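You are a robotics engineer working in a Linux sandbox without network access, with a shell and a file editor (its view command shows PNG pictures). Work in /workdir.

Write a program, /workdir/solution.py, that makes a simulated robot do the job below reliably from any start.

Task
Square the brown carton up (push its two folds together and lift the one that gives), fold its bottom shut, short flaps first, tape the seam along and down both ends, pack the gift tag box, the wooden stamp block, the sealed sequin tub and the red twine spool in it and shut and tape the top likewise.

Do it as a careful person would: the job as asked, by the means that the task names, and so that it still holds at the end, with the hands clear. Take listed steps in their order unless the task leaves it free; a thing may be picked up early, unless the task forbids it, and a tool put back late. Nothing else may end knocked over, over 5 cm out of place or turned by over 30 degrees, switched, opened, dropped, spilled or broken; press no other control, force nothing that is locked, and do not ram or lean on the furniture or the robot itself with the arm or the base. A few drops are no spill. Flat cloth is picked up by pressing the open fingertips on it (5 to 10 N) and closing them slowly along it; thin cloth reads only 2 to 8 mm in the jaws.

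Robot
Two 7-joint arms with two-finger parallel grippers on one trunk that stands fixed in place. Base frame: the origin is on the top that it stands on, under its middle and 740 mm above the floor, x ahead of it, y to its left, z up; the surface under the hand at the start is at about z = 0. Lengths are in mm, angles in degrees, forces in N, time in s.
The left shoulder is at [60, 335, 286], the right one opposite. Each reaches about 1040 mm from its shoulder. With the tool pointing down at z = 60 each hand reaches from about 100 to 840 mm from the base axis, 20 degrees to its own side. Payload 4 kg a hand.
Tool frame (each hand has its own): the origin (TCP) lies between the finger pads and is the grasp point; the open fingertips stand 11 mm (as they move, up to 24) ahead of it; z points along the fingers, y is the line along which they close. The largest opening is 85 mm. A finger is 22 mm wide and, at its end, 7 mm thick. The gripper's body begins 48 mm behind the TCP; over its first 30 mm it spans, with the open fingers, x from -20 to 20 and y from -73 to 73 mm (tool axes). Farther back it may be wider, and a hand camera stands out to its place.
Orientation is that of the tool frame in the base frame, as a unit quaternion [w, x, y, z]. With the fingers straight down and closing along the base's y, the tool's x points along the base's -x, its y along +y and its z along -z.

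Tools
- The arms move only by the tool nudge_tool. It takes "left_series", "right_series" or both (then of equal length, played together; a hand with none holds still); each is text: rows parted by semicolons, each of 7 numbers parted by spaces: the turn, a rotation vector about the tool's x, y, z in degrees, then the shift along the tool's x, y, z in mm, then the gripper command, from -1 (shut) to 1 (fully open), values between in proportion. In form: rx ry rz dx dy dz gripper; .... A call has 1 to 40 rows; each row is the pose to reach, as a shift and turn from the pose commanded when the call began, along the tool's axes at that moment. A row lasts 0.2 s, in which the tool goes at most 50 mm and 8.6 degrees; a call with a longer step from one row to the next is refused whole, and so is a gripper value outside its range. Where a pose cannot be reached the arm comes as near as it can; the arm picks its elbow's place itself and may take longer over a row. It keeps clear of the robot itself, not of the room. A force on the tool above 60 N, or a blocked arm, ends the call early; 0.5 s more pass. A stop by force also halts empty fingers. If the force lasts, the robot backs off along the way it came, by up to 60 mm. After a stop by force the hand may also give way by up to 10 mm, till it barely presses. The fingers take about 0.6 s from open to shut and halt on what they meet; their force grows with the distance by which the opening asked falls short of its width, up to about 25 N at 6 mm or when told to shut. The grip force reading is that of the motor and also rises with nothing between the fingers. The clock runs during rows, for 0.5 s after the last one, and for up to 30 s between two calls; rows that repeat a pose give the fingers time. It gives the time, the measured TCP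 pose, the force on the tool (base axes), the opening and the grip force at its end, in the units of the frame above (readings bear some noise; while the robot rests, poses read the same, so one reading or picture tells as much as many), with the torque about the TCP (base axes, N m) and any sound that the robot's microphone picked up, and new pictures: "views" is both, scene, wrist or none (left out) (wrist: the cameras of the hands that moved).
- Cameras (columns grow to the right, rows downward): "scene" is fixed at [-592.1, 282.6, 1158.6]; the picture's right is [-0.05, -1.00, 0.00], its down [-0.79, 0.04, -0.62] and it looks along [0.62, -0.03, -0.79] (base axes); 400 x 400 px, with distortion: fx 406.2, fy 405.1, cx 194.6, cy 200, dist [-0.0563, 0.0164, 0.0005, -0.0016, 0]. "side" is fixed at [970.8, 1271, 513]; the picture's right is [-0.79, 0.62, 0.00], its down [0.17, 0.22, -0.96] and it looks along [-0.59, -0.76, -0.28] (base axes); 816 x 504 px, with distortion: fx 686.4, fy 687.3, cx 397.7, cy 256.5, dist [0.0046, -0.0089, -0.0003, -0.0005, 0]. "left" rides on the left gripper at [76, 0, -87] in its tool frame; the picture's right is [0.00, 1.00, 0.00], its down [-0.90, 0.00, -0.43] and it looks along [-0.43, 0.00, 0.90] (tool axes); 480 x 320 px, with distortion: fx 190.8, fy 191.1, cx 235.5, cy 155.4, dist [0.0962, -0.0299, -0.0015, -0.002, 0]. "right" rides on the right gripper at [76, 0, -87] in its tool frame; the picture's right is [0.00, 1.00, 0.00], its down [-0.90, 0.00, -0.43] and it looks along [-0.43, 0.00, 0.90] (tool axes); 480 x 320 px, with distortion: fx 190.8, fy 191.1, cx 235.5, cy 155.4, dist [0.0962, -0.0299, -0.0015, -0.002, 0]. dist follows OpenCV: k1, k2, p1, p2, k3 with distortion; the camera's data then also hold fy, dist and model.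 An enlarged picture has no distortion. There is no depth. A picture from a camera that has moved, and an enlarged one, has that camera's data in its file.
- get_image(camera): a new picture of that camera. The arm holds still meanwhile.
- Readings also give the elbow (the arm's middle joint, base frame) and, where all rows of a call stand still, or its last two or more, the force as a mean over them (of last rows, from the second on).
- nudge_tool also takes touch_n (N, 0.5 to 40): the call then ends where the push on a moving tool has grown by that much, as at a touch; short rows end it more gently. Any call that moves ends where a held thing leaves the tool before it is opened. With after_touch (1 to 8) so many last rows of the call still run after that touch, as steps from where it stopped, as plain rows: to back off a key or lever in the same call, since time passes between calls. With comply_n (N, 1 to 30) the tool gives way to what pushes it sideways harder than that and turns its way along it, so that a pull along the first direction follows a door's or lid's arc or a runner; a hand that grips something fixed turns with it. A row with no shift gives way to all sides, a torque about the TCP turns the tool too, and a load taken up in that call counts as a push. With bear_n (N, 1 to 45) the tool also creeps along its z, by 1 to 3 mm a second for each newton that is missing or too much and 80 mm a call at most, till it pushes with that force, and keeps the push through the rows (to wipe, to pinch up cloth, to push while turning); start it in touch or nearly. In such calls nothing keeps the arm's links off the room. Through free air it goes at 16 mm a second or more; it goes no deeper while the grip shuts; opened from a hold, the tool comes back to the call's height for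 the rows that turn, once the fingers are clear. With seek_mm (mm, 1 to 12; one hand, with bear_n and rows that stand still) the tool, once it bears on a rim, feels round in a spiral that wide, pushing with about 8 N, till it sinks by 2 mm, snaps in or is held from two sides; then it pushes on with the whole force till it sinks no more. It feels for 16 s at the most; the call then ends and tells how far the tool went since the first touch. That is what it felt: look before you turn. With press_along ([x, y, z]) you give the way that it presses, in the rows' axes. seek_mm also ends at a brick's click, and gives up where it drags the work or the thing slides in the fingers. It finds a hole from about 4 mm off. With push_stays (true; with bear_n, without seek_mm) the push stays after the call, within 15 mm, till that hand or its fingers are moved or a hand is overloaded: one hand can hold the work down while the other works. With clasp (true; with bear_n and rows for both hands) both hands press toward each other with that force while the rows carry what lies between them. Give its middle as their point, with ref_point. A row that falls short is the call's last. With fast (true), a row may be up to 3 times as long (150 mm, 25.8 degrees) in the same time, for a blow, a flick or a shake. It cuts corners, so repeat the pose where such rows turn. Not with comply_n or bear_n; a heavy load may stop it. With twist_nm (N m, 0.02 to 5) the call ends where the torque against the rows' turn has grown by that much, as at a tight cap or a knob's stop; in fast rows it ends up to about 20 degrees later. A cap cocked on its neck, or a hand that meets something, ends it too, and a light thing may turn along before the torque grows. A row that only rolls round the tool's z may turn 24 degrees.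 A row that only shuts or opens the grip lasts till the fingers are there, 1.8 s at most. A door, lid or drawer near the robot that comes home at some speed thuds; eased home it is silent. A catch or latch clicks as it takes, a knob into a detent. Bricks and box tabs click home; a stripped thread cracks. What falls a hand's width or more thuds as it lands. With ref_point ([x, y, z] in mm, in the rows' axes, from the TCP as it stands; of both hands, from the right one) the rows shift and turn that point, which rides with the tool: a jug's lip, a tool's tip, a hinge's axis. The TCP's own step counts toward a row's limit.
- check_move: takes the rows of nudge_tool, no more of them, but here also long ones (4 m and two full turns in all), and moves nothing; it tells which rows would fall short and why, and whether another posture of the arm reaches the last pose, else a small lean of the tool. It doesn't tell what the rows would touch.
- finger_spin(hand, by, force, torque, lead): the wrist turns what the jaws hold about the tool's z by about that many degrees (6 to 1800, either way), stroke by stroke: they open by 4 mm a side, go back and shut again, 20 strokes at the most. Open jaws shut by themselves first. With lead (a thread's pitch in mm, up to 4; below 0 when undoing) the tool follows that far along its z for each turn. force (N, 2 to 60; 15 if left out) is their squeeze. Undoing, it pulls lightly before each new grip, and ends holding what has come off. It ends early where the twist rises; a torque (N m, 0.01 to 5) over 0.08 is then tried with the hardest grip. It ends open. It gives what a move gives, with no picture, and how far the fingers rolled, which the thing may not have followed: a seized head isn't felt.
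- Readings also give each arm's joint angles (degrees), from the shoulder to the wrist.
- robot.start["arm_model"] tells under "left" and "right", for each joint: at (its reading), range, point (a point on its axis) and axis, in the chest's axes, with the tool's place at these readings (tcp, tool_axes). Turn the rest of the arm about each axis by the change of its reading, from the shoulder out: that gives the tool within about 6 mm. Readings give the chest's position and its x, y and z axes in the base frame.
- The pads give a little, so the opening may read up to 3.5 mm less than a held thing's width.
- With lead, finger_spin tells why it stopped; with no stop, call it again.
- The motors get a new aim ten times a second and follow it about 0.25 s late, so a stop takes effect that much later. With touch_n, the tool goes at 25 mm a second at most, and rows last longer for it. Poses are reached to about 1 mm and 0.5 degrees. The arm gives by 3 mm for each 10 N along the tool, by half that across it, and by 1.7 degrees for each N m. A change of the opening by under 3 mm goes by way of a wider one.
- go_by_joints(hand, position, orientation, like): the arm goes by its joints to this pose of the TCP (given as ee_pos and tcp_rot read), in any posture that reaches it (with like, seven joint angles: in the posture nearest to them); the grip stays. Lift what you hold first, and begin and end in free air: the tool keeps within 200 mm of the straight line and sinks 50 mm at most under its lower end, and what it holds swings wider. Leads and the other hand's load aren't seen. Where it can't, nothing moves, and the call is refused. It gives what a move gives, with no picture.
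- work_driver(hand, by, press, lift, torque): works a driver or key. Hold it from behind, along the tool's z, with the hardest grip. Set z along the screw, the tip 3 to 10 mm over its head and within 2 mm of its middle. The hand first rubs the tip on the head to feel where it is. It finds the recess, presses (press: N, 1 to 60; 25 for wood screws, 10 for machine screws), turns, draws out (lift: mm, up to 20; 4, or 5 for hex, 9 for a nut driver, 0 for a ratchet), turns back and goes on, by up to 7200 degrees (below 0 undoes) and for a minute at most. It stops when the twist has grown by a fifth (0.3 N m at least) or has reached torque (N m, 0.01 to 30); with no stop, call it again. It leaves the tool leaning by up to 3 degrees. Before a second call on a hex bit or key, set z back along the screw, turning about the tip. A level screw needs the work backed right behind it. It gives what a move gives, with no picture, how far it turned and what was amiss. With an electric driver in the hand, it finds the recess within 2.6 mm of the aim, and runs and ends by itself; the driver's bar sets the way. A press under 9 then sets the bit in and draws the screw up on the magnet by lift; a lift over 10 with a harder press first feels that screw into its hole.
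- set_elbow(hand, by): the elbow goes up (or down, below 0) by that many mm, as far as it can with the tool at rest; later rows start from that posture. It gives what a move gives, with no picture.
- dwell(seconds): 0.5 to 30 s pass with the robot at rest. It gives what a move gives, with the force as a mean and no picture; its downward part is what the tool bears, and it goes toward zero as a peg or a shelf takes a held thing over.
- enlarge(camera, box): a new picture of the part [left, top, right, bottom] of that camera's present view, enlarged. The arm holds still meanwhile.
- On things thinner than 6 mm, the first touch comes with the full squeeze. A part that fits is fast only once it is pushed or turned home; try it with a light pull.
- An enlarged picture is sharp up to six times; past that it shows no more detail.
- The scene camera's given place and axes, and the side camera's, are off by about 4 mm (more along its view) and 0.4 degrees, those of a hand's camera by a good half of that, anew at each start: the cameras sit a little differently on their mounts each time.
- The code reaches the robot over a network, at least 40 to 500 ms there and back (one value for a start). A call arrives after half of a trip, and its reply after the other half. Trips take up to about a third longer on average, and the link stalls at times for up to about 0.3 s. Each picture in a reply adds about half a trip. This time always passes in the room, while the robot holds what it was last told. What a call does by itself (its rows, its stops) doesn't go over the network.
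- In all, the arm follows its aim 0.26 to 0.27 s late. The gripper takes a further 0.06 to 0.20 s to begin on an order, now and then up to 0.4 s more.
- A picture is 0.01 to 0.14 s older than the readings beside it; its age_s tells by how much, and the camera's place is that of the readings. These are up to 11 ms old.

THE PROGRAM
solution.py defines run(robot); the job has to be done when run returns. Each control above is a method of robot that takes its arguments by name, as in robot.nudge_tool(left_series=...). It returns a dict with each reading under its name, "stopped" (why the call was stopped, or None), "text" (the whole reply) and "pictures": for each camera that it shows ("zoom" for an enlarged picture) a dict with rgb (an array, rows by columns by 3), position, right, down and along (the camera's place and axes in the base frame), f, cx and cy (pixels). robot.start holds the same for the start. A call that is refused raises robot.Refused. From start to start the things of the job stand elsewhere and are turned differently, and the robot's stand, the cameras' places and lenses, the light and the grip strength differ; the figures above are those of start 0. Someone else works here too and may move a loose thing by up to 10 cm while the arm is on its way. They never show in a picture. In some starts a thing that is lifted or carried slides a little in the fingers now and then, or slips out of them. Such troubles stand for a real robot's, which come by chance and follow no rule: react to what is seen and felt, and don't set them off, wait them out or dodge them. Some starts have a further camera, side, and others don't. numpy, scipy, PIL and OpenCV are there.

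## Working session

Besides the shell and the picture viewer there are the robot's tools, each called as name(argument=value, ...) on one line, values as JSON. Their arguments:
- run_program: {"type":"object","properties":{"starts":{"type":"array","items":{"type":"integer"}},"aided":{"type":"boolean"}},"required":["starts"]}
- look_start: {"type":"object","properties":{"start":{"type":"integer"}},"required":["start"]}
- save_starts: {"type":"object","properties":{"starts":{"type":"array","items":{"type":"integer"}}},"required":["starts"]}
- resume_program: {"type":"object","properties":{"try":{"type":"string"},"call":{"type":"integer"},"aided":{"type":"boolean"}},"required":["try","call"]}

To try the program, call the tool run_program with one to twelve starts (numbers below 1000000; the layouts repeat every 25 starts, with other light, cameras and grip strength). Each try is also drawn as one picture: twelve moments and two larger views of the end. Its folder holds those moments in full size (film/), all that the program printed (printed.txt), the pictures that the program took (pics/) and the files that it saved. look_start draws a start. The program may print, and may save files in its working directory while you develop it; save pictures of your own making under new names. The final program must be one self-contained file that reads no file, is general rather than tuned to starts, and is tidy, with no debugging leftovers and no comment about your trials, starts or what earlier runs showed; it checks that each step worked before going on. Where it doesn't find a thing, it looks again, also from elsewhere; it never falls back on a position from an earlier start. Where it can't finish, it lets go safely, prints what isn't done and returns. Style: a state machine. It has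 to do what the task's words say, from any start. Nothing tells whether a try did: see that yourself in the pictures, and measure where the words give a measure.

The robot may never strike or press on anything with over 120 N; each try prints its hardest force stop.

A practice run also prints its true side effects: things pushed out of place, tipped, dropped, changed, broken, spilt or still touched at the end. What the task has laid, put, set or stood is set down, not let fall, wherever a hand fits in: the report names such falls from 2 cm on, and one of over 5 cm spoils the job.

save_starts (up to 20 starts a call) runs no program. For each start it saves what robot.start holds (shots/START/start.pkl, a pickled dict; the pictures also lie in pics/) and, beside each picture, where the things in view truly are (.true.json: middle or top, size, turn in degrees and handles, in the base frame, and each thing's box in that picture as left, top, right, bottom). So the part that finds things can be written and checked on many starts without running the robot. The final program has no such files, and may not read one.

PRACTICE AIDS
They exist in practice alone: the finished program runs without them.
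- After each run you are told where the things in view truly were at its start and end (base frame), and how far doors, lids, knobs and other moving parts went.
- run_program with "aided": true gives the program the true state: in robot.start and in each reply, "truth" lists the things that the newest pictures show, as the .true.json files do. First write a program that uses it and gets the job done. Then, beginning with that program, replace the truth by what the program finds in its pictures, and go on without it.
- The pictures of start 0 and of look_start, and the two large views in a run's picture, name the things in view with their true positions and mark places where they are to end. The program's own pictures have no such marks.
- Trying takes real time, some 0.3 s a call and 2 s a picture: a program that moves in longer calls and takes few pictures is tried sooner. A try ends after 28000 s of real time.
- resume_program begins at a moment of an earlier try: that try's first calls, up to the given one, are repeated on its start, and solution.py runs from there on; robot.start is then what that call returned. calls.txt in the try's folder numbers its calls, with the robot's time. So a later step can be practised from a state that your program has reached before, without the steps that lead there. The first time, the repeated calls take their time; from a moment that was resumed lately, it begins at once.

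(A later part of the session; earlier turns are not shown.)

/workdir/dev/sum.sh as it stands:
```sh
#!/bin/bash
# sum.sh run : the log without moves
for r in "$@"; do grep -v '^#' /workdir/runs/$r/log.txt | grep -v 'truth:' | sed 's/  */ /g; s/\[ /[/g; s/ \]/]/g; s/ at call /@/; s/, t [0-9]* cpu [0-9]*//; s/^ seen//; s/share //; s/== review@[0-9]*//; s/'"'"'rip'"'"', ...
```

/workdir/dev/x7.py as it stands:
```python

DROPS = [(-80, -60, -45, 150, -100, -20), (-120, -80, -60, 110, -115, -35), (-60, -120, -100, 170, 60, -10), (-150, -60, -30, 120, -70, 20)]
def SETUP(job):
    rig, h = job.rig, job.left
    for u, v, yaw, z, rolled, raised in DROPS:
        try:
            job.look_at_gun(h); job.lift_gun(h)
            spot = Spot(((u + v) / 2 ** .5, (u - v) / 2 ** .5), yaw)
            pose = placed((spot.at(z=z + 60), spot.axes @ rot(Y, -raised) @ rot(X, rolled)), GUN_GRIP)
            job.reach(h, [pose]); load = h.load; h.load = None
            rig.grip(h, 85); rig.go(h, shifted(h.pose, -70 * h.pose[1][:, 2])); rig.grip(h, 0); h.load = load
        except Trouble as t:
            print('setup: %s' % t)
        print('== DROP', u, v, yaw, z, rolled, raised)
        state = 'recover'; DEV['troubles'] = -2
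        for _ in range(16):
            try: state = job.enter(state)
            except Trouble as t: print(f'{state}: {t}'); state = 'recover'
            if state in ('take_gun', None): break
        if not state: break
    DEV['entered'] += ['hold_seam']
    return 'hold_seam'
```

resume_program(try="071_start117", call=360, aided=true)

```text
start 117: the program crashed; ended at 904 s after 3 calls; force stops 0; side effects: order tray was pushed out of place; picture: runs/074_start117/film.png
truly, at the start (base frame, mm): brown carton middle [113.0, 198.0, 2.0], turned -135.0 degrees; gift tag box middle [449.0, 581.0, 20.0], turned -22.0 degrees; brown carton inside top [82.0, 230.0, 79.0], turned -135.0 degrees; wooden stamp block middle [336.0, 446.0, 16.0], turned -29.0 degrees; sealed sequin tub middle [423.0, 412.0, 29.0], turned -25.0 degrees; red twine spool middle [422.0, 500.0, 34.0], turned 155.0 degrees; carton leaflet middle [325.0, -14.0, 133.0], turned -135.0 degrees; order tray middle [411.0, 500.0, 5.0], turned -25.0 degrees
truly, at the end (base frame, mm): brown carton middle [376.0, 219.0, 52.0], turned -139.0 degrees; gift tag box middle [358.0, 306.0, 23.0], turned 41.0 degrees; brown carton inside top [325.0, 277.0, 8.0], turned -139.0 degrees; wooden stamp block middle [367.0, 310.0, 51.0], turned -139.0 degrees; sealed sequin tub middle [262.0, 219.0, 32.0], turned -19.0 degrees; red twine spool middle [299.0, 255.0, 37.0], turned 161.0 degrees; brown carton right top flap middle [266.0, 228.0, 100.0], turned to 88.7 degrees (shut 90.0, open 0.0); brown carton front top flap middle [356.0, 242.0, 126.0], turned to 53.0 degrees (shut 90.0, open 0.0); brown carton right wall middle [239.0, 202.0, 52.0], turned to 87.5 degrees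 (shut 90.0, open 0.0); brown carton back top flap middle [290.0, 308.0, 126.0], turned to 52.2 degrees (shut 90.0, open 0.0); carton leaflet middle [325.0, -14.0, 133.0], turned -135.0 degrees; teal tape gun middle [-136.0, -78.0, 29.0], turned -45.0 degrees; brown carton right bottom flap middle [266.0, 228.0, 5.0], turned to 89.7 degrees (shut 90.0, open 0.0); brown carton left top flap middle [380.0, 322.0, 100.0], turned to 88.8 degrees (shut 90.0, open 0.0); brown carton back wall middle [270.0, 331.0, 52.0], turned to 92.5 degrees (shut 90.0, open 0.0); brown carton front bottom flap middle [351.0, 248.0, 2.0], turned to 90.0 degrees (shut 90.0, open 0.0)
truly, parts that move: brown carton left top flap turns from 90 (shut) to 0 (open) degrees: 0 at the start, 0 to 112 on the way, 88.8 at the end; brown carton left wall turns from 90 (shut) to 0 (open) degrees: 2 at the start, 2 to 135.1 on the way, 87.5 at the end; brown carton front top flap turns from 90 (shut) to 0 (open) degrees: 0 at the start, 0 to 90.3 on the way, 53 at the end; brown carton left bottom flap turns from 90 (shut) to 0 (open) degrees: 0 at the start, 0 to 129.7 on the way, 89.7 at the end; brown carton back top flap turns from 90 (shut) to 0 (open) degrees: 0 at the start, -4 to 90.3 on the way, 52.2 at the end; brown carton back wall turns from 90 (shut) to 0 (open) degrees: 178 at the start, 45 to 178 on the way, 92.5 at the end; brown carton front bottom flap turns from 90 (shut) to 0 (open) degrees: 0 at the start, 0 to 90.3 on the way, 90 at the end; brown carton back bottom flap turns from 90 (shut) to 0 (open) degrees: 0 at the start, 0 to 90.3 on the way, 90 at the end
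Traceback (most recent call last):
  File "solution.py", line 2528, in run
    if 'SETUP' in globals(): state = SETUP(job) or state
                                     ~~~~~^^^^^
  File "solution.py", line 2537, in SETUP
    job.look_at_gun(h); job.lift_gun(h)
    ~~~~~~~~~~~~~~~^^^
  File "solution.py", line 1555, in look_at_gun
    self.look_for_gun(views * (not side_up(self.lie)) + self.views_of(middle, 400))
    ~~~~~~~~~~~~~~~~~^^^^^^^^^^^^^^^^^^^^^^^^^^^^^^^^^^^^^^^^^^^^^^^^^^^^^^^^^^^^^^
  File "solution.py", line 1547, in look_for_gun
    found = self.look('tape gun', views, lambda sight: find_gun(sight, guess, self.handled))
  File "solution.py", line 2491, in look
    n = DEV['n']; found = r = _look(self, what, views, find); stance = None
                              ~~~~~^^^^^^^^^^^^^^^^^^^^^^^^^
  File "solution.py", line 1464, in look
    sight = rig.sight(hand)
  File "solution.py", line 481, in sight
    picture = self.call('get_image', camera=hand.name)['pictures'][hand.name]
              ~~~~~~~~~^^^^^^^^^^^^^^^^^^^^^^^^^^^^^^^
  File "solution.py", line 2424, in call
    pickle.dump(dict(kind=DEV['entered'][-1], view=r['pictures'][h.name], truth=DEV['fresh'], all=DEV['truth'], hand=h.name, pose=h.measured, width=h.width, slips=list(h.eye.slips),
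                          ~~~^^^^^^^^^^^
KeyError: 'entered'
```

```bash
cd /workdir && sed -i "s/^DEV = dict(n=0, truth={}, shots=0, job=None, t=0, fresh={})/DEV = dict(n=0, truth={}, shots=0, job=None, t=0, fresh={}, entered=['setup'], rss=0)/" dev/overlay.py && python3 dev/build.py tries=3 from=071_start117:360 stop=hold_seam extra=dev/x7.py
```

```text
runs/071_start117/mem360_take_gun.pkl
```

resume_program(try="071_start117", call=360, aided=true)

```text
start 117: the program ran to its end; ended at 1323 s after 178 calls; force stops 0; side effects: order tray was pushed out of place; tape gun is still touched; picture: runs/075_start117/film.png
truly, at the start (base frame, mm): brown carton middle [113.0, 198.0, 2.0], turned -135.0 degrees; gift tag box middle [449.0, 581.0, 20.0], turned -22.0 degrees; brown carton inside top [82.0, 230.0, 79.0], turned -135.0 degrees; wooden stamp block middle [336.0, 446.0, 16.0], turned -29.0 degrees; sealed sequin tub middle [423.0, 412.0, 29.0], turned -25.0 degrees; red twine spool middle [422.0, 500.0, 34.0], turned 155.0 degrees; carton leaflet middle [325.0, -14.0, 133.0], turned -135.0 degrees; order tray middle [411.0, 500.0, 5.0], turned -25.0 degrees
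truly, at the end (base frame, mm): brown carton middle [376.0, 219.0, 52.0], turned -139.0 degrees; red twine spool middle [299.0, 255.0, 37.0], turned 161.0 degrees; teal tape gun middle [-104.0, 38.0, 49.0], turned -87.0 degrees; brown carton right bottom flap middle [266.0, 228.0, 5.0], turned to 89.7 degrees (shut 90.0, open 0.0); brown carton right top flap middle [266.0, 228.0, 100.0], turned to 88.7 degrees (shut 90.0, open 0.0); brown carton back wall middle [270.0, 331.0, 52.0], turned to 92.5 degrees (shut 90.0, open 0.0); carton leaflet middle [325.0, -14.0, 133.0], turned -135.0 degrees
truly, parts that move: brown carton right top flap turns from 90 (shut) to 0 (open) degrees: 88.7 at the start, 88.7 to 88.7 on the way, 88.7 at the end; brown carton front top flap turns from 90 (shut) to 0 (open) degrees: 53 at the start, 53 to 53 on the way, 53 at the end; brown carton right wall turns from 90 (shut) to 0 (open) degrees: 87.5 at the start, 87.5 to 87.5 on the way, 87.5 at the end; brown carton back top flap turns from 90 (shut) to 0 (open) degrees: 52.2 at the start, 52.2 to 52.2 on the way, 52.2 at the end; brown carton right bottom flap turns from 90 (shut) to 0 (open) degrees: 89.7 at the start, 89.7 to 89.7 on the way, 89.7 at the end; brown carton left top flap turns from 90 (shut) to 0 (open) degrees: 88.8 at the start, 88.8 to 88.8 on the way, 88.8 at the end; brown carton back wall turns from 90 (shut) to 0 (open) degrees: 92.5 at the start, 92.5 to 92.5 on the way, 92.5 at the end; brown carton front bottom flap turns from 90 (shut) to 0 (open) degrees: 90 at the start, 90 to 90 on the way, 90 at the end
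setup: no free way for the left arm
setup: no free way for the left arm
bring_gun: the handle is not in the fingers
bring_gun: the handle is not in the fingers
bring_gun: the handle is not in the fingers
bring_gun: the handle is not in the fingers
== over at call 538, t 1322 hold_seam MB 213 cpu 102
```

```bash
cd /workdir && W=420 dev/sum.sh 075_start117 | tail -80; ls runs/075_start117 | head -60; wc -l src/*.py
```

```text
 tape gun [-169.4 -129.6] yaw -44.0 0.83 n 123 err [4.7 -1.1 1.] setup: no free way for the left arm 
DROP -80 -60 -45 150 -100 -20 
recover@368  
put_gun_down@370  in hand [-22.6 0.4 -25.4] [37.5 -16.6 46.3] planned [-20.8 0. -21.7] [38.4 -17. 47.4]  tape gun [-168. -129.2] yaw -44.5 0.86 n 128 err [4.4 -0.5 0.5]   carton upright [425.4 37.] yaw 41.0 [78.7 78.3 51.1 62.1] 0.89 n 157 err [2.8 -2.8 0.]  tape gun [-168.2 -128.5] yaw -44.3 0.83 n 123 err [5.2 -0.7 0.7] setup: no free way for the left arm 
DROP -120 -80 -60 110 -115 -35 
recover@396  
put_gun_down@397  in hand [-23.6 -0. -25.1] [38.1 -16.5 46.2] planned [-20.8 0. -21.7] [38.4 -17. 47.4]  tape gun [-168. -129.4] yaw -44.5 0.85 n 126 err [4.2 -0.4 0.5]   carton upright [424.4 36.8] yaw 41.1 [78.5 77.9 51.8 57.9] 0.85 n 150 err [1.8 -2.7 0.1]  tape gun [-168.1 -129.] yaw -44.3 0.83 n 123 err [4.6 -0.5 0.7] 
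DROP -60 -120 -100 170 60 -10 
recover@423  leaflet [219.1 238.1] yaw 45.1 0.86 n 249 err [-0.8 1.6 0.1]   carton upright [420.5 32.5] yaw 40.9 [78. 79.2 53.7 54.1] 0.87 n 179 err [-2.5 1.3 -0.1] 
seek_gun@435  tape gun [15.4 -171.] yaw -87.2 [-88.9 17.8 -1.2] 0.69 n 82 err [-0.7 2.1 -1.2]   carton upright [422.9 32.7] yaw 41.2 [75.2 77.6 54.4 52.9] 0.85 n 188 err [-0. 1.3 0.2] 
bring_gun@443  tape gun [14.8 -172.5] yaw -86.4 [-88.5 19.1 -0.7] 0.79 n 93 err [-1.4 0.6 -0.4] bring_gun: the handle is not in the fingers 
recover@454  leaflet [219.4 238.3] yaw 45.0 0.89 n 255 err [-0.5 1.4 0.]   carton upright [420.8 32.6] yaw 40.9 [78.5 78.4 53.9 53.7] 0.87 n 177 err [-2.2 1.3 -0.1] 
bring_gun@462  tape gun [16. -170.9] yaw -87.1 [-88.6 18.9 -0.6] 0.74 n 90 err [-1.1 0.6 -1.1] bring_gun: the handle is not in the fingers 
recover@477  leaflet [219.3 238.1] yaw 45.1 0.87 n 250 err [-0.6 1.6 0.1]   carton upright [420.6 32.5] yaw 41.0 [79.4 77.6 53.1 54.5] 0.86 n 178 err [-2.3 1.4 -0.] 
bring_gun@490  tape gun [15.8 -171.4] yaw -87.1 [-89.1 19.2 -0.9] 0.76 n 91 err [-1.4 0. -0.1] bring_gun: the handle is not in the fingers 
recover@507  leaflet [219. 238.2] yaw 45.1 0.88 n 255 err [-0.9 1.5 0.1]   carton upright [417.7 32.2] yaw 40.7 [79.4 78.1 61.7 51.4] 0.86 n 178 err [-5.2 1.4 -0.3] 
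bring_gun@518  tape gun [15.8 -171.3] yaw -87.2 [-89.3 18.8 -1.] 0.72 n 92 err [-1.3 0.2 -1.2] bring_gun: the handle is not in the fingers 
recover@536 
hold_seam@537 
over@538, t 1322 hold_seam MB 213 cpu 102 

calls.txt
film
film.png
log.txt
mem368_recover.pkl
mem370_put_gun_down.pkl
mem370_review.pkl
mem378_review.pkl
mem396_recover.pkl
mem397_put_gun_down.pkl
mem397_review.pkl
mem405_review.pkl
mem423_recover.pkl
mem430_review.pkl
mem435_seek_gun.pkl
mem440_review.pkl
mem443_bring_gun.pkl
mem454_recover.pkl
mem460_review.pkl
mem462_bring_gun.pkl
mem477_recover.pkl
mem488_review.pkl
mem490_bring_gun.pkl
mem507_recover.pkl
mem516_review.pkl
mem518_bring_gun.pkl
mem536_recover.pkl
mem537_hold_seam.pkl
pics
printed.txt
s369_trouble.png
s397_trouble.png
s424_trouble.png
s455_trouble.png
s478_trouble.png
s508_trouble.png
s537_trouble.png
s538_end.png
solution.py
w363_setup.pkl
w371_put_gun_down.pkl
w378_put_gun_down.pkl
w384_review.pkl
w391_review.pkl
w398_put_gun_down.pkl
w405_put_gun_down.pkl
w410_review.pkl
w413_review.pkl
w430_recover.pkl
w435_review.pkl
w440_seek_gun.pkl
w443_review.pkl
w445_bring_gun.pkl
w460_recover.pkl
w462_review.pkl
w467_bring_gun.pkl
w488_recover.pkl
w490_review.pkl
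w501_bring_gun.pkl
w516_recover.pkl
   210 src/a_geom.py
   215 src/b_arm.py
   261 src/c_rig.py
   127 src/d_things.py
   375 src/e_vision.py
   225 src/f_moves.py
   985 src/g_job.py
  2398 total
```

```bash
cd /workdir && cat src/g_job.py
```

```text
# ---------------------------------------------------------------------------------------------- skills

class Worker:
    """What is known of the things on the bench, and the looks and moves that the states are made of."""

    def __init__(self, robot):
        self.rig = Rig(robot)
        self.left, self.right = self.rig.left, self.rig.right
        self.bench = self.leaflet = self.leaflet_goal = self.carton = self.tray = self.tray_home = None
        self.gun = self.gun_home = self.gun_rest = self.hold = self.fallen = None
        self.lie, self.side, self.handled, self.clearings = LIES_FLAT, 0, False, None
        self.items = {}
        self.stance, self.opened, self.flaps = 'flat', 0.0, (0, 0, 0, 0)

    @property
    def floor(self):
        return Floor(self.bench, self.leaflet, [self.left.chain.base, self.right.chain.base])

    def furnish(self):
        """Tells the planner where things were last seen. Till the leaflet is found, the hands keep high."""
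        scenery = self.rig.scenery = {}
        self.rig.bench = self.bench
        if self.bench:
            scenery['room'] = room_solids(self.bench)
        if self.leaflet:
            scenery['leaflet'] = leaflet_solids(self.leaflet)
        else:
            scenery['unseen'] = [Spot((0, 0), 0).block((150, 900), (-900, 900), (0, 260), 'unseen')]
        if self.carton and self.stance in STANCES:
            scenery['carton'] = carton_solids(self.carton, self.stance)
        if self.gun:
            scenery['gun'] = gun_solids(self.gun, self.lie)
        for item in ITEMS:
            if item.name in self.items:
                scenery[item.name] = item_solids(item, self.items[item.name])

    # ------------------------------------------------------------------ looking

    def look(self, what, views, find):
        """Looks for a thing, view after view. A view is a hand, what it aims at and a choice of poses for it."""
        rig = self.rig
        for hand, target, poses in views:
            number = rig.best(hand, [[pose] for pose in poses], enough=30, least=5, ignoring=('other arm',))
            if number is None:
                continue
            position, orientation, _ = pose = poses[number]
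            try:
                self.reach(hand, [pose], sight=Rod(target, position + orientation @ HAND_CAMERA, 70, 'sight'))
            except NoWay:
                continue
            sight = rig.sight(hand)
            self.mind_leaflet(sight)
            found = find(sight)
            if found:
                return found
        raise Trouble(f'cannot find the {what}')

    def views_of(self, target, distance, hand=None, side=None, lean=0):
        """Views down on target, the nearer free hand's first; then from other sides and from farther off."""
        hands = [hand] if hand else [hand for hand in (self.left, self.right) if hand.load is None]
        hands.sort(key=lambda hand: norm(hand.chain.base - target))
        views = []
        for (turn, more), hand in itertools.product(((0, 0), (90, 70), (-90, 130)), hands):
            first, home = bearing(hand.pose[1][:, 0]) if side is None else side, bearing(hand.chain.base - target)
            turns = (0, 180, 25, -25, 155, -155) if lean else (0, 45, -45, 90, -90, 135, -135, 180)
            poses = [view_from(target, distance + more, first + turn / (3 if lean else 1) + by, lean) for by in turns]
            poses += [view_from(target, distance + more, home + turn / 3, far) for far in (15, 30)]
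            views.append((hand, target, poses))
        return views

    def views_round(self, first):
        """Views of all the bench, beginning with the part at that place on it."""
        places = sorted(BENCH_PARTS, key=lambda place: math.dist(place, first))
        return [view for number, place in enumerate(places)
                for view in self.views_of(self.bench.at(*place), 390)[:1 if number else 4]]

    def mind_leaflet(self, sight):
        """Notes where the leaflet is, if the picture shows that it is no longer where it was."""
        if self.leaflet and Match(sight, leaflet_model, self.leaflet).share < .3:
            found = find_leaflet(sight, self.leaflet)
            if found and not found.spot.near(self.leaflet, 15, 4):
                self.leaflet = found.spot
                self.furnish()

    def look_at_leaflet(self):
        views = self.views_of(self.leaflet.at(y=60, z=100), 400, side=self.bench.yaw + 90)
        self.leaflet = self.look('leaflet', views, lambda sight: find_leaflet(sight, self.leaflet, 160)).spot
        self.furnish()

    def look_at_sleeve(self, angles=(0,)):
        """Sees where the carton lies, and by how much it is opened, which only a slanting view tells."""
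        if any(angles):
            views = self.views_of(self.carton.at(-20, z=78), 400, side=self.carton.yaw, lean=22)
        else:
            views = self.views_of(self.carton.at(-60), 400)
        found = self.look('carton', views, lambda sight: find_sleeve(sight, self.carton, angles=angles))
        self.carton, self.opened = found.spot, found.shape[0]
        return self.carton

    def look_at_carton(self, other_stance=None):
        """Sees where the squared carton is and how its flaps stand, or that it is in the other stance."""
        def find(sight):
            finds = [(find_carton(sight, self.carton, stance, flaps), stance) for stance, flaps in chances]
            return max(((found, stance) for found, stance in finds if found), key=lambda find: find[0].share, default=None)

        chances = [(self.stance, [min(rests, key=lambda rest: abs(rest - angle))
                                  for angle, rests in zip(self.flaps, FLAP_RESTS)])]
        if other_stance:
            chances.append(other_stance)
        views = self.views_of(self.carton.at(z=STANCES[self.stance][2]), 310)
        found, self.stance = self.look('carton', views, find)
        self.carton, self.flaps = found.spot, tuple(found.shape)
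        self.furnish()
        return self.carton

    def look_at_tray(self, wanted):
        """Sees where the tray is, and those of the wanted things that are on it or beside it."""
        def find(sight):
            found = find_tray(sight, self.tray) or find_tray(sight)
            for item in wanted if found else ():
                seen = find_item(sight, item, found.spot, 170)
                if seen:
                    self.items[item.name] = seen.spot
            return found

        views = self.views_of(self.tray.centre, 400) if self.tray else []
        self.tray = self.look('tray', views + self.views_round((0, 0)), find).spot
        self.furnish()
        return self.tray

    def look_for_gun(self, views):
        """Sees where the tape gun is and how it lies."""
        guess, self.gun = None if side_up(self.lie) else self.gun, None
        found = self.look('tape gun', views, lambda sight: find_gun(sight, guess, self.handled))
        self.gun, self.lie, self.clearings = found.spot, tuple(found.shape) or LIES_FLAT, None
        self.furnish()

    def look_at_gun(self, hand):
        grip, middle = (*placed(gun_frame(self.gun, LIES_FLAT), GUN_GRIP), OPEN), self.gun.at(100)
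        views = [(hand, middle, [shifted(grip, UP * height - self.gun.x * back) for back in (30, 70, 110)])
                 for height in (190, 270)]
        self.look_for_gun(views * (not side_up(self.lie)) + self.views_of(middle, 400))

    # ------------------------------------------------------------------ small moves

    def rest(self, hand, later=(), rather=()):
        """Takes the hand to where it hangs high, clear of the later solids and rather far from the others as well."""
        rig, chain, shape, obstacles = self.rig, hand.chain, hand.shape(), self.rig.obstacles(hand)
        q = hand.q + rig.rng.normal(size=(8000, 7)) * rig.rng.uniform(0, 50, (8000, 1))
        worth = np.full(len(q), -math.inf)
        positions, orientations, _, _ = chain.forward(q)
        fit = hand.usual(q) & (chain.slack(q) > 12) & (abs(positions[:, 2] - 400) < 110) & (orientations[:, 2, 2] < -.75)
        if hand.load is not None:
            fit &= self.bench.local(positions)[:, :2].max(1) < -80
        for some in np.array_split(np.flatnonzero(fit), 20):
            gaps = chain.gaps(q[some], shape, [*rather, *later, *obstacles]).min(2)
            room, berth = gaps[len(rather):].min(0), gaps[:len(rather) + len(later)].min(0, initial=160)
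            ways = np.linspace(hand.q, q[some], 6)[1:-1]
            barred = np.min([chain.clearance(way, shape, obstacles) for way in ways], 0, initial=0)
            gains = np.minimum(room, 50) + barred + .25 * berth - .15 * norm(q[some] - hand.q, axis=1)
            worth[some] = np.where(room > 10, gains, -math.inf)
        best = worth.argmax()
        if worth[best] > -math.inf:
            rig.travel(hand, [(positions[best], orientations[best])], like=q[best])
        return worth[best] > -math.inf

    def reach(self, hand, poses, ignoring=(), sight=None, **options):
        """Takes the hand to the first of the poses, with the other arm out of their way and out of its sight."""
        rig, chain, other = self.rig, hand.chain, self.rig.other(hand)
        alone, together = (rig.rate(hand, poses, (*ignoring, *more), **options) for more in (['other arm'], []))

        def make_room():
            return any(self.rest(other, [chain.swept(chain.through(q, poses), hand.shape())] + [sight] * bool(sight),
                                 [chain.swept(np.linspace(hand.q, q, 12), hand.shape())]) for q, _ in alone[:12:3])

        cramped = alone and (not together or together[0][1] < min(alone[0][1] - 2, 35))
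        if cramped or sight and other.chain.gaps(other.q, other.shape(), [sight])[0].min() < 0:
            make_room()
        try:
            rig.travel(hand, poses, ignoring=ignoring, **options)
        except NoWay:
            if not make_room():
                raise
            rig.travel(hand, poses, ignoring=ignoring, **options)

    def reach_both(self, paths, ignoring=()):
        """Takes both hands to the first of their poses, in postures from which they can follow the rest together."""
        left, right = self.rig.pair(paths, ignoring)
        self.reach(self.left, paths[self.left][:1], ignoring, like=left)
        self.rig.travel(self.right, paths[self.right][:1], ignoring=(*ignoring, 'other arm'), like=right)

    def rise(self, hand, by):
        self.rig.go(hand, shifted(hand.pose, UP * by))

    def back_off(self, hand):
        """Lets go of what the fingers only pinch, and lifts the hand clear of all things."""
        rig = self.rig
        if hand.load is None and hand.width > hand.opening + 1.5:
            rig.grip(hand, min(hand.width + 14, OPEN))
        solids = [solid for solid in sum(rig.scenery.values(), []) if solid.name != 'unseen']
        height = next((by for by in range(0, 300, 20) if hand.pose[0][2] + by > 110
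                       and hand_room(shifted(hand.pose, UP * by), hand.width, solids) > 25), 100)
        ways = [[hand.pose, shifted(hand.pose, UP * height - hand.pose[1][:, 2] * back)] for back in (0, 40)]
        number = rig.best(hand, ways, enough=5, like=hand.q, ignoring=('carton', 'handle', 'gun', 'leaflet', 'unseen', *self.items))
        if height and number is not None:
            rig.go(hand, ways[number][1], touch_n=15)

    def feel_bench(self, hand, pose):
        """Lowers the fingertips to the bench under the pose, and leaves them just over it."""
        self.rig.go(hand, shifted(pose, UP * 8))
        if not self.rig.go(hand, shifted(pose, UP * -14), touch_n=2):
            raise Trouble('the fingertips do not meet the bench')
        self.rig.go(hand, shifted(hand.measured, UP * 1.5))

    def press(self, hand, direction, force, stiffness):
        """Shifts the hand along direction till it pushes with about that force. Gives the shift."""
        total = 0.0
        for _ in range(6):
            missing = force + hand.force @ direction
            if abs(missing) < .2 * force:
                return total
            step = np.clip(missing / stiffness, -6, 6)
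            pose = shifted(hand.pose, direction * step)
            self.rig.go(hand, pose, pose, pose, mm=3)
            total += step
        if -hand.force @ direction < .5 * force:
            raise Trouble(f'the {hand.name} hand meets nothing to press on')
        return total

    def hold_down(self, hand, force):
        """Leaves the hand pressing down with that force while the other one works."""
        self.rig.go(hand, *[hand.pose] * 8, bear_n=force, press_along=(-UP @ hand.pose[1]).tolist(), push_stays=True)
        if hand.force[2] < .6 * force:
            raise Trouble(f'the {hand.name} hand has no hold on the carton')

    def draw_flap(self, hand, poses):
        """Bears on a flap's edge at the first of the poses and draws it through the rest."""
        rig = self.rig
        rig.go(hand, shifted(poses[0], UP * 10))
        if not rig.go(hand, shifted(poses[0], UP * -10), touch_n=3):
            raise Trouble('the fingertips miss the edge of the flap')
        sink = hand.pose[0][2] - poses[0][0][2] - self.press(hand, -UP, 12, 2.5)
        rig.go(hand, *[shifted(pose, UP * sink) for pose in poses], mm=4)

    # ------------------------------------------------------------------ sliding and carrying

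    def reach_to_slide(self, hands, way, grips, ignoring):
        """Takes a hand over one of the grips on a thing. Gives it and its poses along as much of the way as it can go."""
        for count, hand in itertools.product(range(len(way), 1, -2), hands):
            choices = []
            for grip in grips:
                poses = [grip_pose(spot, *grip) for spot in way[:count]]
                choices.append([shifted(poses[0], UP * 110), *poses, shifted(poses[-1], UP * 110)])
            number = self.rig.best(hand, choices, enough=12, least=4, ignoring=('other arm', *ignoring))
            if number is not None:
                self.reach(hand, choices[number], ignoring=ignoring)
                return hand, choices[number][1:-1]
        raise Trouble('no hand can slide it')

    def drag(self, hands, way, points):
        """Slides the carton along the way, pressing on it at one of the points."""
        rig = self.rig
        grips = [(point, turn, OPEN) for point, turn in itertools.product(points, (0, -45, -90, 45, 180, 135))]
        hand, poses = self.reach_to_slide(hands, way, grips, ('carton',))
        if not rig.go(hand, shifted(poses[0], UP * -8), touch_n=6) or hand.pose[0][2] > poses[0][0][2] + 22:
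            raise Trouble('the fingertips do not meet the carton where it was seen')
        rig.go(hand, *[hand.pose] * 4, bear_n=10)
        sunk = UP * (hand.pose[0][2] - poses[0][0][2])
        rig.go(hand, *[shifted(pose, sunk) for pose in poses[1:]], mm=15, deg=3, bear_n=10)
        self.rise(hand, 110)
        self.carton = way[len(poses) - 1]
        self.furnish()

    def slide_tray(self, goal):
< truncated lines 275-712 >
... itertools.product((30, 60), (0, 60), (90, -90))]
            above, *poses = self.rig.choose(hand, [[shifted(poses[0], UP * 40), *poses] for poses in choices],
                                            ignoring=('carton', 'other arm'), enough=12)
            self.reach(hand, [above, *poses], ignoring=('carton',))
            self.draw_flap(hand, poses)
            self.rise(hand, 50)
        self.look_at_carton()
        return 'fold_short'

    def fold_short(self):
        """Folds both short flaps in at once, so that the carton stays where it is."""
        rig, hands = self.rig, (self.left, self.right)
        carton, middle, last = self.carton, STANCES[self.stance][0], SHORT_FLAP_PAST[self.stance]
        paths = {}
        for hand, side in zip(hands, (1, -1)):
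            choices = [short_flap_poses(carton, middle, side, spin, last) for spin in (0, 45, -45, 90, -90)]
            choices = [[shifted(poses[0], UP * 70), *poses] for poses in choices]
            paths[hand] = rig.choose(hand, choices, ignoring=('carton', 'other arm'))
        self.reach_both(paths, ('carton',))
        jammed = rig.move(paths, mm=20, touch_n=12)
        if not jammed:
            rig.wait(7)
            self.flaps = (81, 81, *self.flaps[2:])
        rig.move({hand: [shifted(hand.pose, UP * 50 + carton.x * side * 15), shifted(hand.pose, UP * 120 + carton.x * side * 90)]
                  for hand, side in zip(hands, (1, -1))}, mm=20)
        if jammed:
            self.look_at_carton()
        return 'splay_long' if jammed else 'review'

    def fold_long(self):
        """The left hand holds the short flaps down till the right has folded a long flap over them; then the other."""
        rig, left, right = self.rig, self.left, self.right
        carton, middle, back = self.carton, STANCES[self.stance][0], self.flaps[3]
        standing = back < 35
        choices = []
        for x, lean, camera in itertools.product((-55, -75), (-115, -150), (-90, 90)):
            orientation = leaning(heading(carton.yaw + lean), 16, camera=heading(carton.yaw + camera))
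            edge = edge_poses(carton, middle, -1, x, orientation, back, 42) if standing else []
            over = long_flap_poses(carton, middle, -1, x, orientation, 55 if standing else 35, 68)
            choices.append([shifted([*edge, *over][0], UP * 40), *edge, *over])
        poses = rig.choose(right, choices, ignoring=('carton', 'other arm'), enough=12)
        if standing:
            above, astride = astride_pose(carton, middle, 105), astride_pose(carton, middle, -10)
            posture, _ = rig.pair({left: [above, astride, astride], right: [*poses[:2], poses[-1]]}, ('carton',))
            self.reach(left, [above, astride], ignoring=('carton',), like=posture)
            rig.go(left, astride_pose(carton, middle, 45))
            rig.go(left, astride, mm=10)
            poses = rig.choose(right, choices, ignoring=('carton',), enough=12)
            rig.travel(right, poses, ignoring=('carton', 'other hand'))
            self.draw_flap(right, poses[1:-4])
        else:
            self.reach(right, poses, ignoring=('carton',))
        rig.go(right, *poses[-4 if standing else 1:], mm=6)
        self.flaps = (*self.flaps[:3], 53)
        if standing:
            self.rise(left, 115)
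        x = carton.local(right.pose[0] + right.pose[1][:, 2] * tip_reach(SHUT))[0]
        rig.go(right, *long_flap_poses(carton, middle, -1, x, right.pose[1], 70, 92))
        self.press(right, -UP, 12, 2)
        front = long_flap_poses(carton, middle, 1, -5, leaning(carton.x, 25), min(self.flaps[2], 45) - 26, 92)
        rig.travel(left, [shifted(front[0], UP * 55), *front], ignoring=('carton', 'other hand'))
        rig.go(left, *front, mm=20)
        self.flaps = 81, 81, 53, 53
        self.press(left, -UP, 8, 2)
        rig.wait(5)
        rig.move({hand: [shifted(hand.pose, UP * 30 + carton.y * side * 25),
                         shifted(hand.pose, UP * 100 + (carton.x * 50 + carton.y * 25) * side)]
                  for hand, side in ((left, 1), (right, -1))}, mm=20)
        return 'review'

    # ------------------------------------------------------------------ states: taping

    def stroke_tilt(self, hold):
        """How far back the tape gun has to tilt for the left arm to run it over the carton, or None if it cannot."""
        strokes = [stroke_poses(self.carton, STANCES[self.stance][0] + LID, tilt, hold) for tilt in range(9)]
        return self.rig.best(self.left, strokes, enough=9, least=0, ignoring=('carton', 'other arm'), like=STROKE_POSTURES,
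                             shape=np.r_[hand_balls(HANDLE[0]), gun_in_hand(hold)])

    def take_gun(self):
        """The left hand takes the tape gun up, once it lies within its reach."""
        if self.stroke_tilt(GUN_GRIP) is None:
            return 'centre_carton'
        if not self.within_reach(self.left, self.gun):
            if not self.within_reach(self.left, self.gun_rest or self.gun_home):
                self.gun_rest = self.floor.nearest_free(GUN, HANDOVER, self.work_area())
            return 'bring_gun'
        self.look_at_gun(self.left)
        if side_up(self.lie):
            return 'bring_gun'
        self.lift_gun(self.left)
        return 'hold_seam'

    def bring_gun(self):
        """Takes the tape gun up to lay it where it belongs, within the other hand's reach, or the right way up."""
        goal = self.gun_rest or self.gun_home
        hands = sorted((self.left, self.right), key=lambda hand: not self.within_reach(hand, goal))
        self.look_at_gun(hands[0])
        grasp = self.gun_grasp(hands)
        if not grasp:
            raise NoWay('no hand can take the tape gun up')
        self.lift_gun(*grasp)
        return 'put_gun_down'

    def hold_seam(self):
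        """The left hand brings the gun to the carton, and the right one presses both long flaps down."""
        rig, hand = self.rig, self.right
        carton, lid = self.look_at_carton(), STANCES[self.stance][0] + LID
        self.tilt = self.stroke_tilt(self.hold)
        if self.tilt is None:
            return 'put_gun_down'
        stroke = stroke_poses(carton, lid, self.tilt, self.hold)
        print('tilt', self.tilt)
        self.reach(self.left, stroke, ignoring=('carton',), like=STROKE_POSTURES)
        if self.gun_has_slid(self.left):
            return 'hold_seam'
        choices = [[seam_pose(carton, lid + 100, OPEN), seam_pose(carton, lid, 30),
                    *[aside_pose(carton, lid + height, lean, turn) for height in (25, 0)]]
                   for lean, turn in ((25, 0), (25, 30), (25, 60), (20, 45), (20, 70))]
        later = [self.left.chain.swept(self.left.chain.through(self.left.q, stroke[:-1]), self.left.shape())]
        poses = rig.choose(hand, choices, enough=10, ignoring=('carton', 'other arm'), later=later)
        self.aside = poses[-1]
        rig.travel(hand, poses, ignoring=('carton', 'other arm'), later=later)
        rig.go(hand, seam_pose(carton, lid + 55, OPEN))
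        rig.go(hand, *[seam_pose(carton, lid + height, opening)
                       for height, opening in zip(np.linspace(50, -4, 12), np.linspace(OPEN, 34, 12))])
        self.hold_down(hand, 24)
        return 'tape'

    def tape(self):
        """Runs the gun up one end wall, along the seam and down the other end wall, and cuts the tape."""
        rig, left, right, carton = self.rig, self.left, self.right, self.carton
        lid = STANCES[self.stance][0] + LID
        wall, top = HALF_LENGTH + ROLLER_RADIUS, lid + ROLLER_RADIUS

        def roller(*points, **options):
            return rig.go(left, *[roller_pose(carton, *point, self.tilt, self.hold) for point in points], **options)

        rig.heard.clear()
        roller((-wall - 14, lid - TAIL, -30))
        if not roller((-wall + 16, lid - TAIL, -30), touch_n=3):
            raise Trouble('the roller does not meet the carton')
        near = (left.pose[0] - roller_pose(carton, 0, lid - TAIL, -30, self.tilt, self.hold)[0]) @ carton.x
        touch = near
        near += self.press(left, carton.x, 8, .8)
        print('wall', touch, near)
        roller((near, lid - 5, -30), (near, top, -26), (near + 9, top, -22), mm=5, deg=2)
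        top -= self.press(left, -UP, 10, 3.5)
        roller((-65, top, -10), mm=5, deg=2)
        print('top', top - lid, rig.heard)
        if 'rip' not in rig.heard:
            raise Trouble('the tape does not take')

        rig.go(right, shifted(right.measured, UP * 25), shifted(self.aside[:2], UP * 25))
        rig.grip(right, SHUT)
        rig.go(right, shifted(self.aside, UP * -6), mm=8)
        self.hold_down(right, 24)

        far = near + 2 * wall - 6
        roller((0, top, 0), mm=8, deg=3)
        rig.elbow_to(left, STROKE_ELBOW)
        roller((50, top, 10), (far - 14, top, 40), mm=8, deg=3)
        roller((far - 3, top, 45), (far, lid, 48), (far - 3, lid - 8, 48), mm=4, deg=3)
        far -= 3
        far -= self.press(left, -carton.x, 9, .9)
        print('far', far, rig.heard)
        roller((far, lid - TAIL, 48), mm=5)
        roller((far + 3, lid - TAIL, 32), deg=3)
        roller((far + 45, lid - 35, 35), (far + 70, lid + 50, 35), mm=20)
        print(rig.heard)
        rig.go(right, shifted(right.pose, UP * 25), shifted(right.pose, UP * 80 - carton.x * 70))
        self.flaps, self.strokes, self.unchecked = (81, 81, 90, 90), self.strokes + 1, True
        self.reach(left, [roller_pose(carton, -150, lid + 70, -15, self.tilt, self.hold)], like=STROKE_POSTURES)
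        return 'put_gun_down'

    def put_gun_down(self):
        hand = self.left if self.left.weight else self.right
        self.lay_gun(hand)
        self.look_at_gun(hand)
        return 'review'

    def check_tape(self):
        """Looks at each end of the carton: the tape has to lie along the seam and down the end wall."""
        carton, lid = self.carton, STANCES[self.stance][0] + LID
        sound = min(self.flaps[2:]) > 75
        for hand, side in ((self.left, 1), (self.right, -1)):
            corner = carton.at(side * HALF_LENGTH, 0, lid)
            seam = carton.place([(side * x, 0, lid + 2) for x in range(0, 105, 8)])
            tail = carton.place([(side * (HALF_LENGTH + 2), 0, lid - down) for down in range(8, 37, 4)])
            poses = [view_from(corner, distance, carton.yaw + 90 - side * turn, lean)
                     for lean, turn, distance in itertools.product((30, 20), (90, 65, 115), (250, 200))]
            sight = self.look('end of the carton', [(hand, corner, poses)], lambda sight: sight)
            print('taped', side, [taped(sight, points, carton.y * 48) for points in (seam, tail)])
            sound = sound and all(taped(sight, points, carton.y * 48) for points in (seam, tail))
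        self.unchecked = False
        if not sound:
            print(f'check_tape: the tape is not seen all along the {SHUTTING[self.stance]} seam and down its ends')
        if sound or self.strokes > 2 and min(self.flaps[2:]) > 75:
            self.done.append(SHUTTING[self.stance])
            self.strokes, self.gun_rest = 0, None if 'top' in self.done else self.gun_rest
        return 'review'

    # ------------------------------------------------------------------ states: packing and tidying

    def pick(self):
        """Takes the next thing up from the tray."""
        rig, hand, item = self.rig, self.left, self.to_pack()[0]
        guess = self.items.get(item.name) or self.fallen or self.tray
        views = self.views_of(guess.at(z=item.size[2]), 260, hand) + self.views_round(self.bench.local(guess.centre)[:2])
        spot = self.items[item.name] = self.look(item.name, views, lambda sight: find_item(sight, item, guess, 200)).spot
        self.furnish()
        opening, names = item.size[1] + 16, tuple(self.items)
        others = [solid for name in ('carton', *names) if name != item.name for solid in rig.scenery[name]]
        facing = bearing(packing_poses(self.carton, item)[0][1][:, 0])
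        sides = sorted(spot.yaw + np.arange(0, 360, item.symmetry or 30), key=lambda side: abs(wrap(side - facing)))
        grips = [(*item.grip(Spot(spot.centre, side), TRAY_FLOOR), opening) for side in sides]
        grips.sort(key=lambda grip: -min(8, hand_room(grip, opening, others)) // 2)
        above, grip = rig.choose(hand, [[shifted(grip, UP * 110), grip] for grip in grips], ignoring=names, enough=12)
        self.reach(hand, [above, grip], ignoring=names)
        seen = find_item(rig.sight(hand), item, spot)
        if not seen or not seen.spot.near(spot, 8):
            return 'pick'
        grip = shifted(grip, (seen.spot.centre - spot.centre) * .7)
        rig.go(hand, shifted(grip, UP * 55))
        if rig.go(hand, grip, touch_n=6) and hand.pose[0][2] > grip[0][2] + 7:
            raise Trouble(f'the fingers land on something beside the {item.name}')
        rig.grip(hand, SHUT)
        print('width', hand.width)
        if abs(hand.width - item.size[1]) > 6:
            raise Trouble(f'the {item.name} is not in the fingers')
        hand.load, self.fallen = item.in_hand(), None
        del self.items[item.name]
        self.furnish()
        rig.go(hand, above[:2], mm=25)
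        return 'stow'

    def stow(self):
        """Sets the thing that the left hand holds down in the carton."""
        rig, hand, item = self.rig, self.left, self.to_pack()[0]
        over, inside, near, down = packing_poses(self.carton, item)
        self.reach(hand, [over, inside, near, down], ignoring=('carton',), shape=hand_balls(item.size[1]))
        if rig.go(hand, inside, near, touch_n=6):
            rig.go(hand, over, mm=25)
            self.look_at_carton()
            return 'stow'
        touched = rig.go(hand, shifted(down, UP * -14), touch_n=4)
        print('set', touched, hand.measured[0][2] - down[0][2])
        if not touched or abs(hand.width - item.size[1]) > 6:
            raise Trouble(f'the {item.name} does not come to stand')
        hand.load = None
        rig.grip(hand, item.size[1] + 12)
        rig.go(hand, shifted(hand.pose, UP * 45), inside, over, mm=25)
        self.done.append(item.name)
        return 'review'

    def make_way(self):
        """Slides the finished carton off the tray's own place, until it is seen to be."""
        carton, tray = self.look_at_carton(), self.tray.outline(*TRAY)
        goal = self.floor.nearest_free(STANDING, carton, [hull(np.r_[tray, self.tray_home.outline(*TRAY)])])
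        if goal.near(carton, 8, 8):
            return 'return_tray'
        way = self.floor.way(STANDING, carton, goal, [tray, *self.floor.posts])
        self.drag((self.left, self.right), way, [(x, 0, 2 * LID + 3) for x in (0, 40, -40)])
        return 'make_way'

    def return_tray(self):
        if self.look_at_tray([]).near(self.tray_home, 15, 8):
            self.done.append('tidy')
            return 'finish'
        self.slide_tray(self.tray_home)
        return 'return_tray'


def run(robot):
    Job(robot).run()
```

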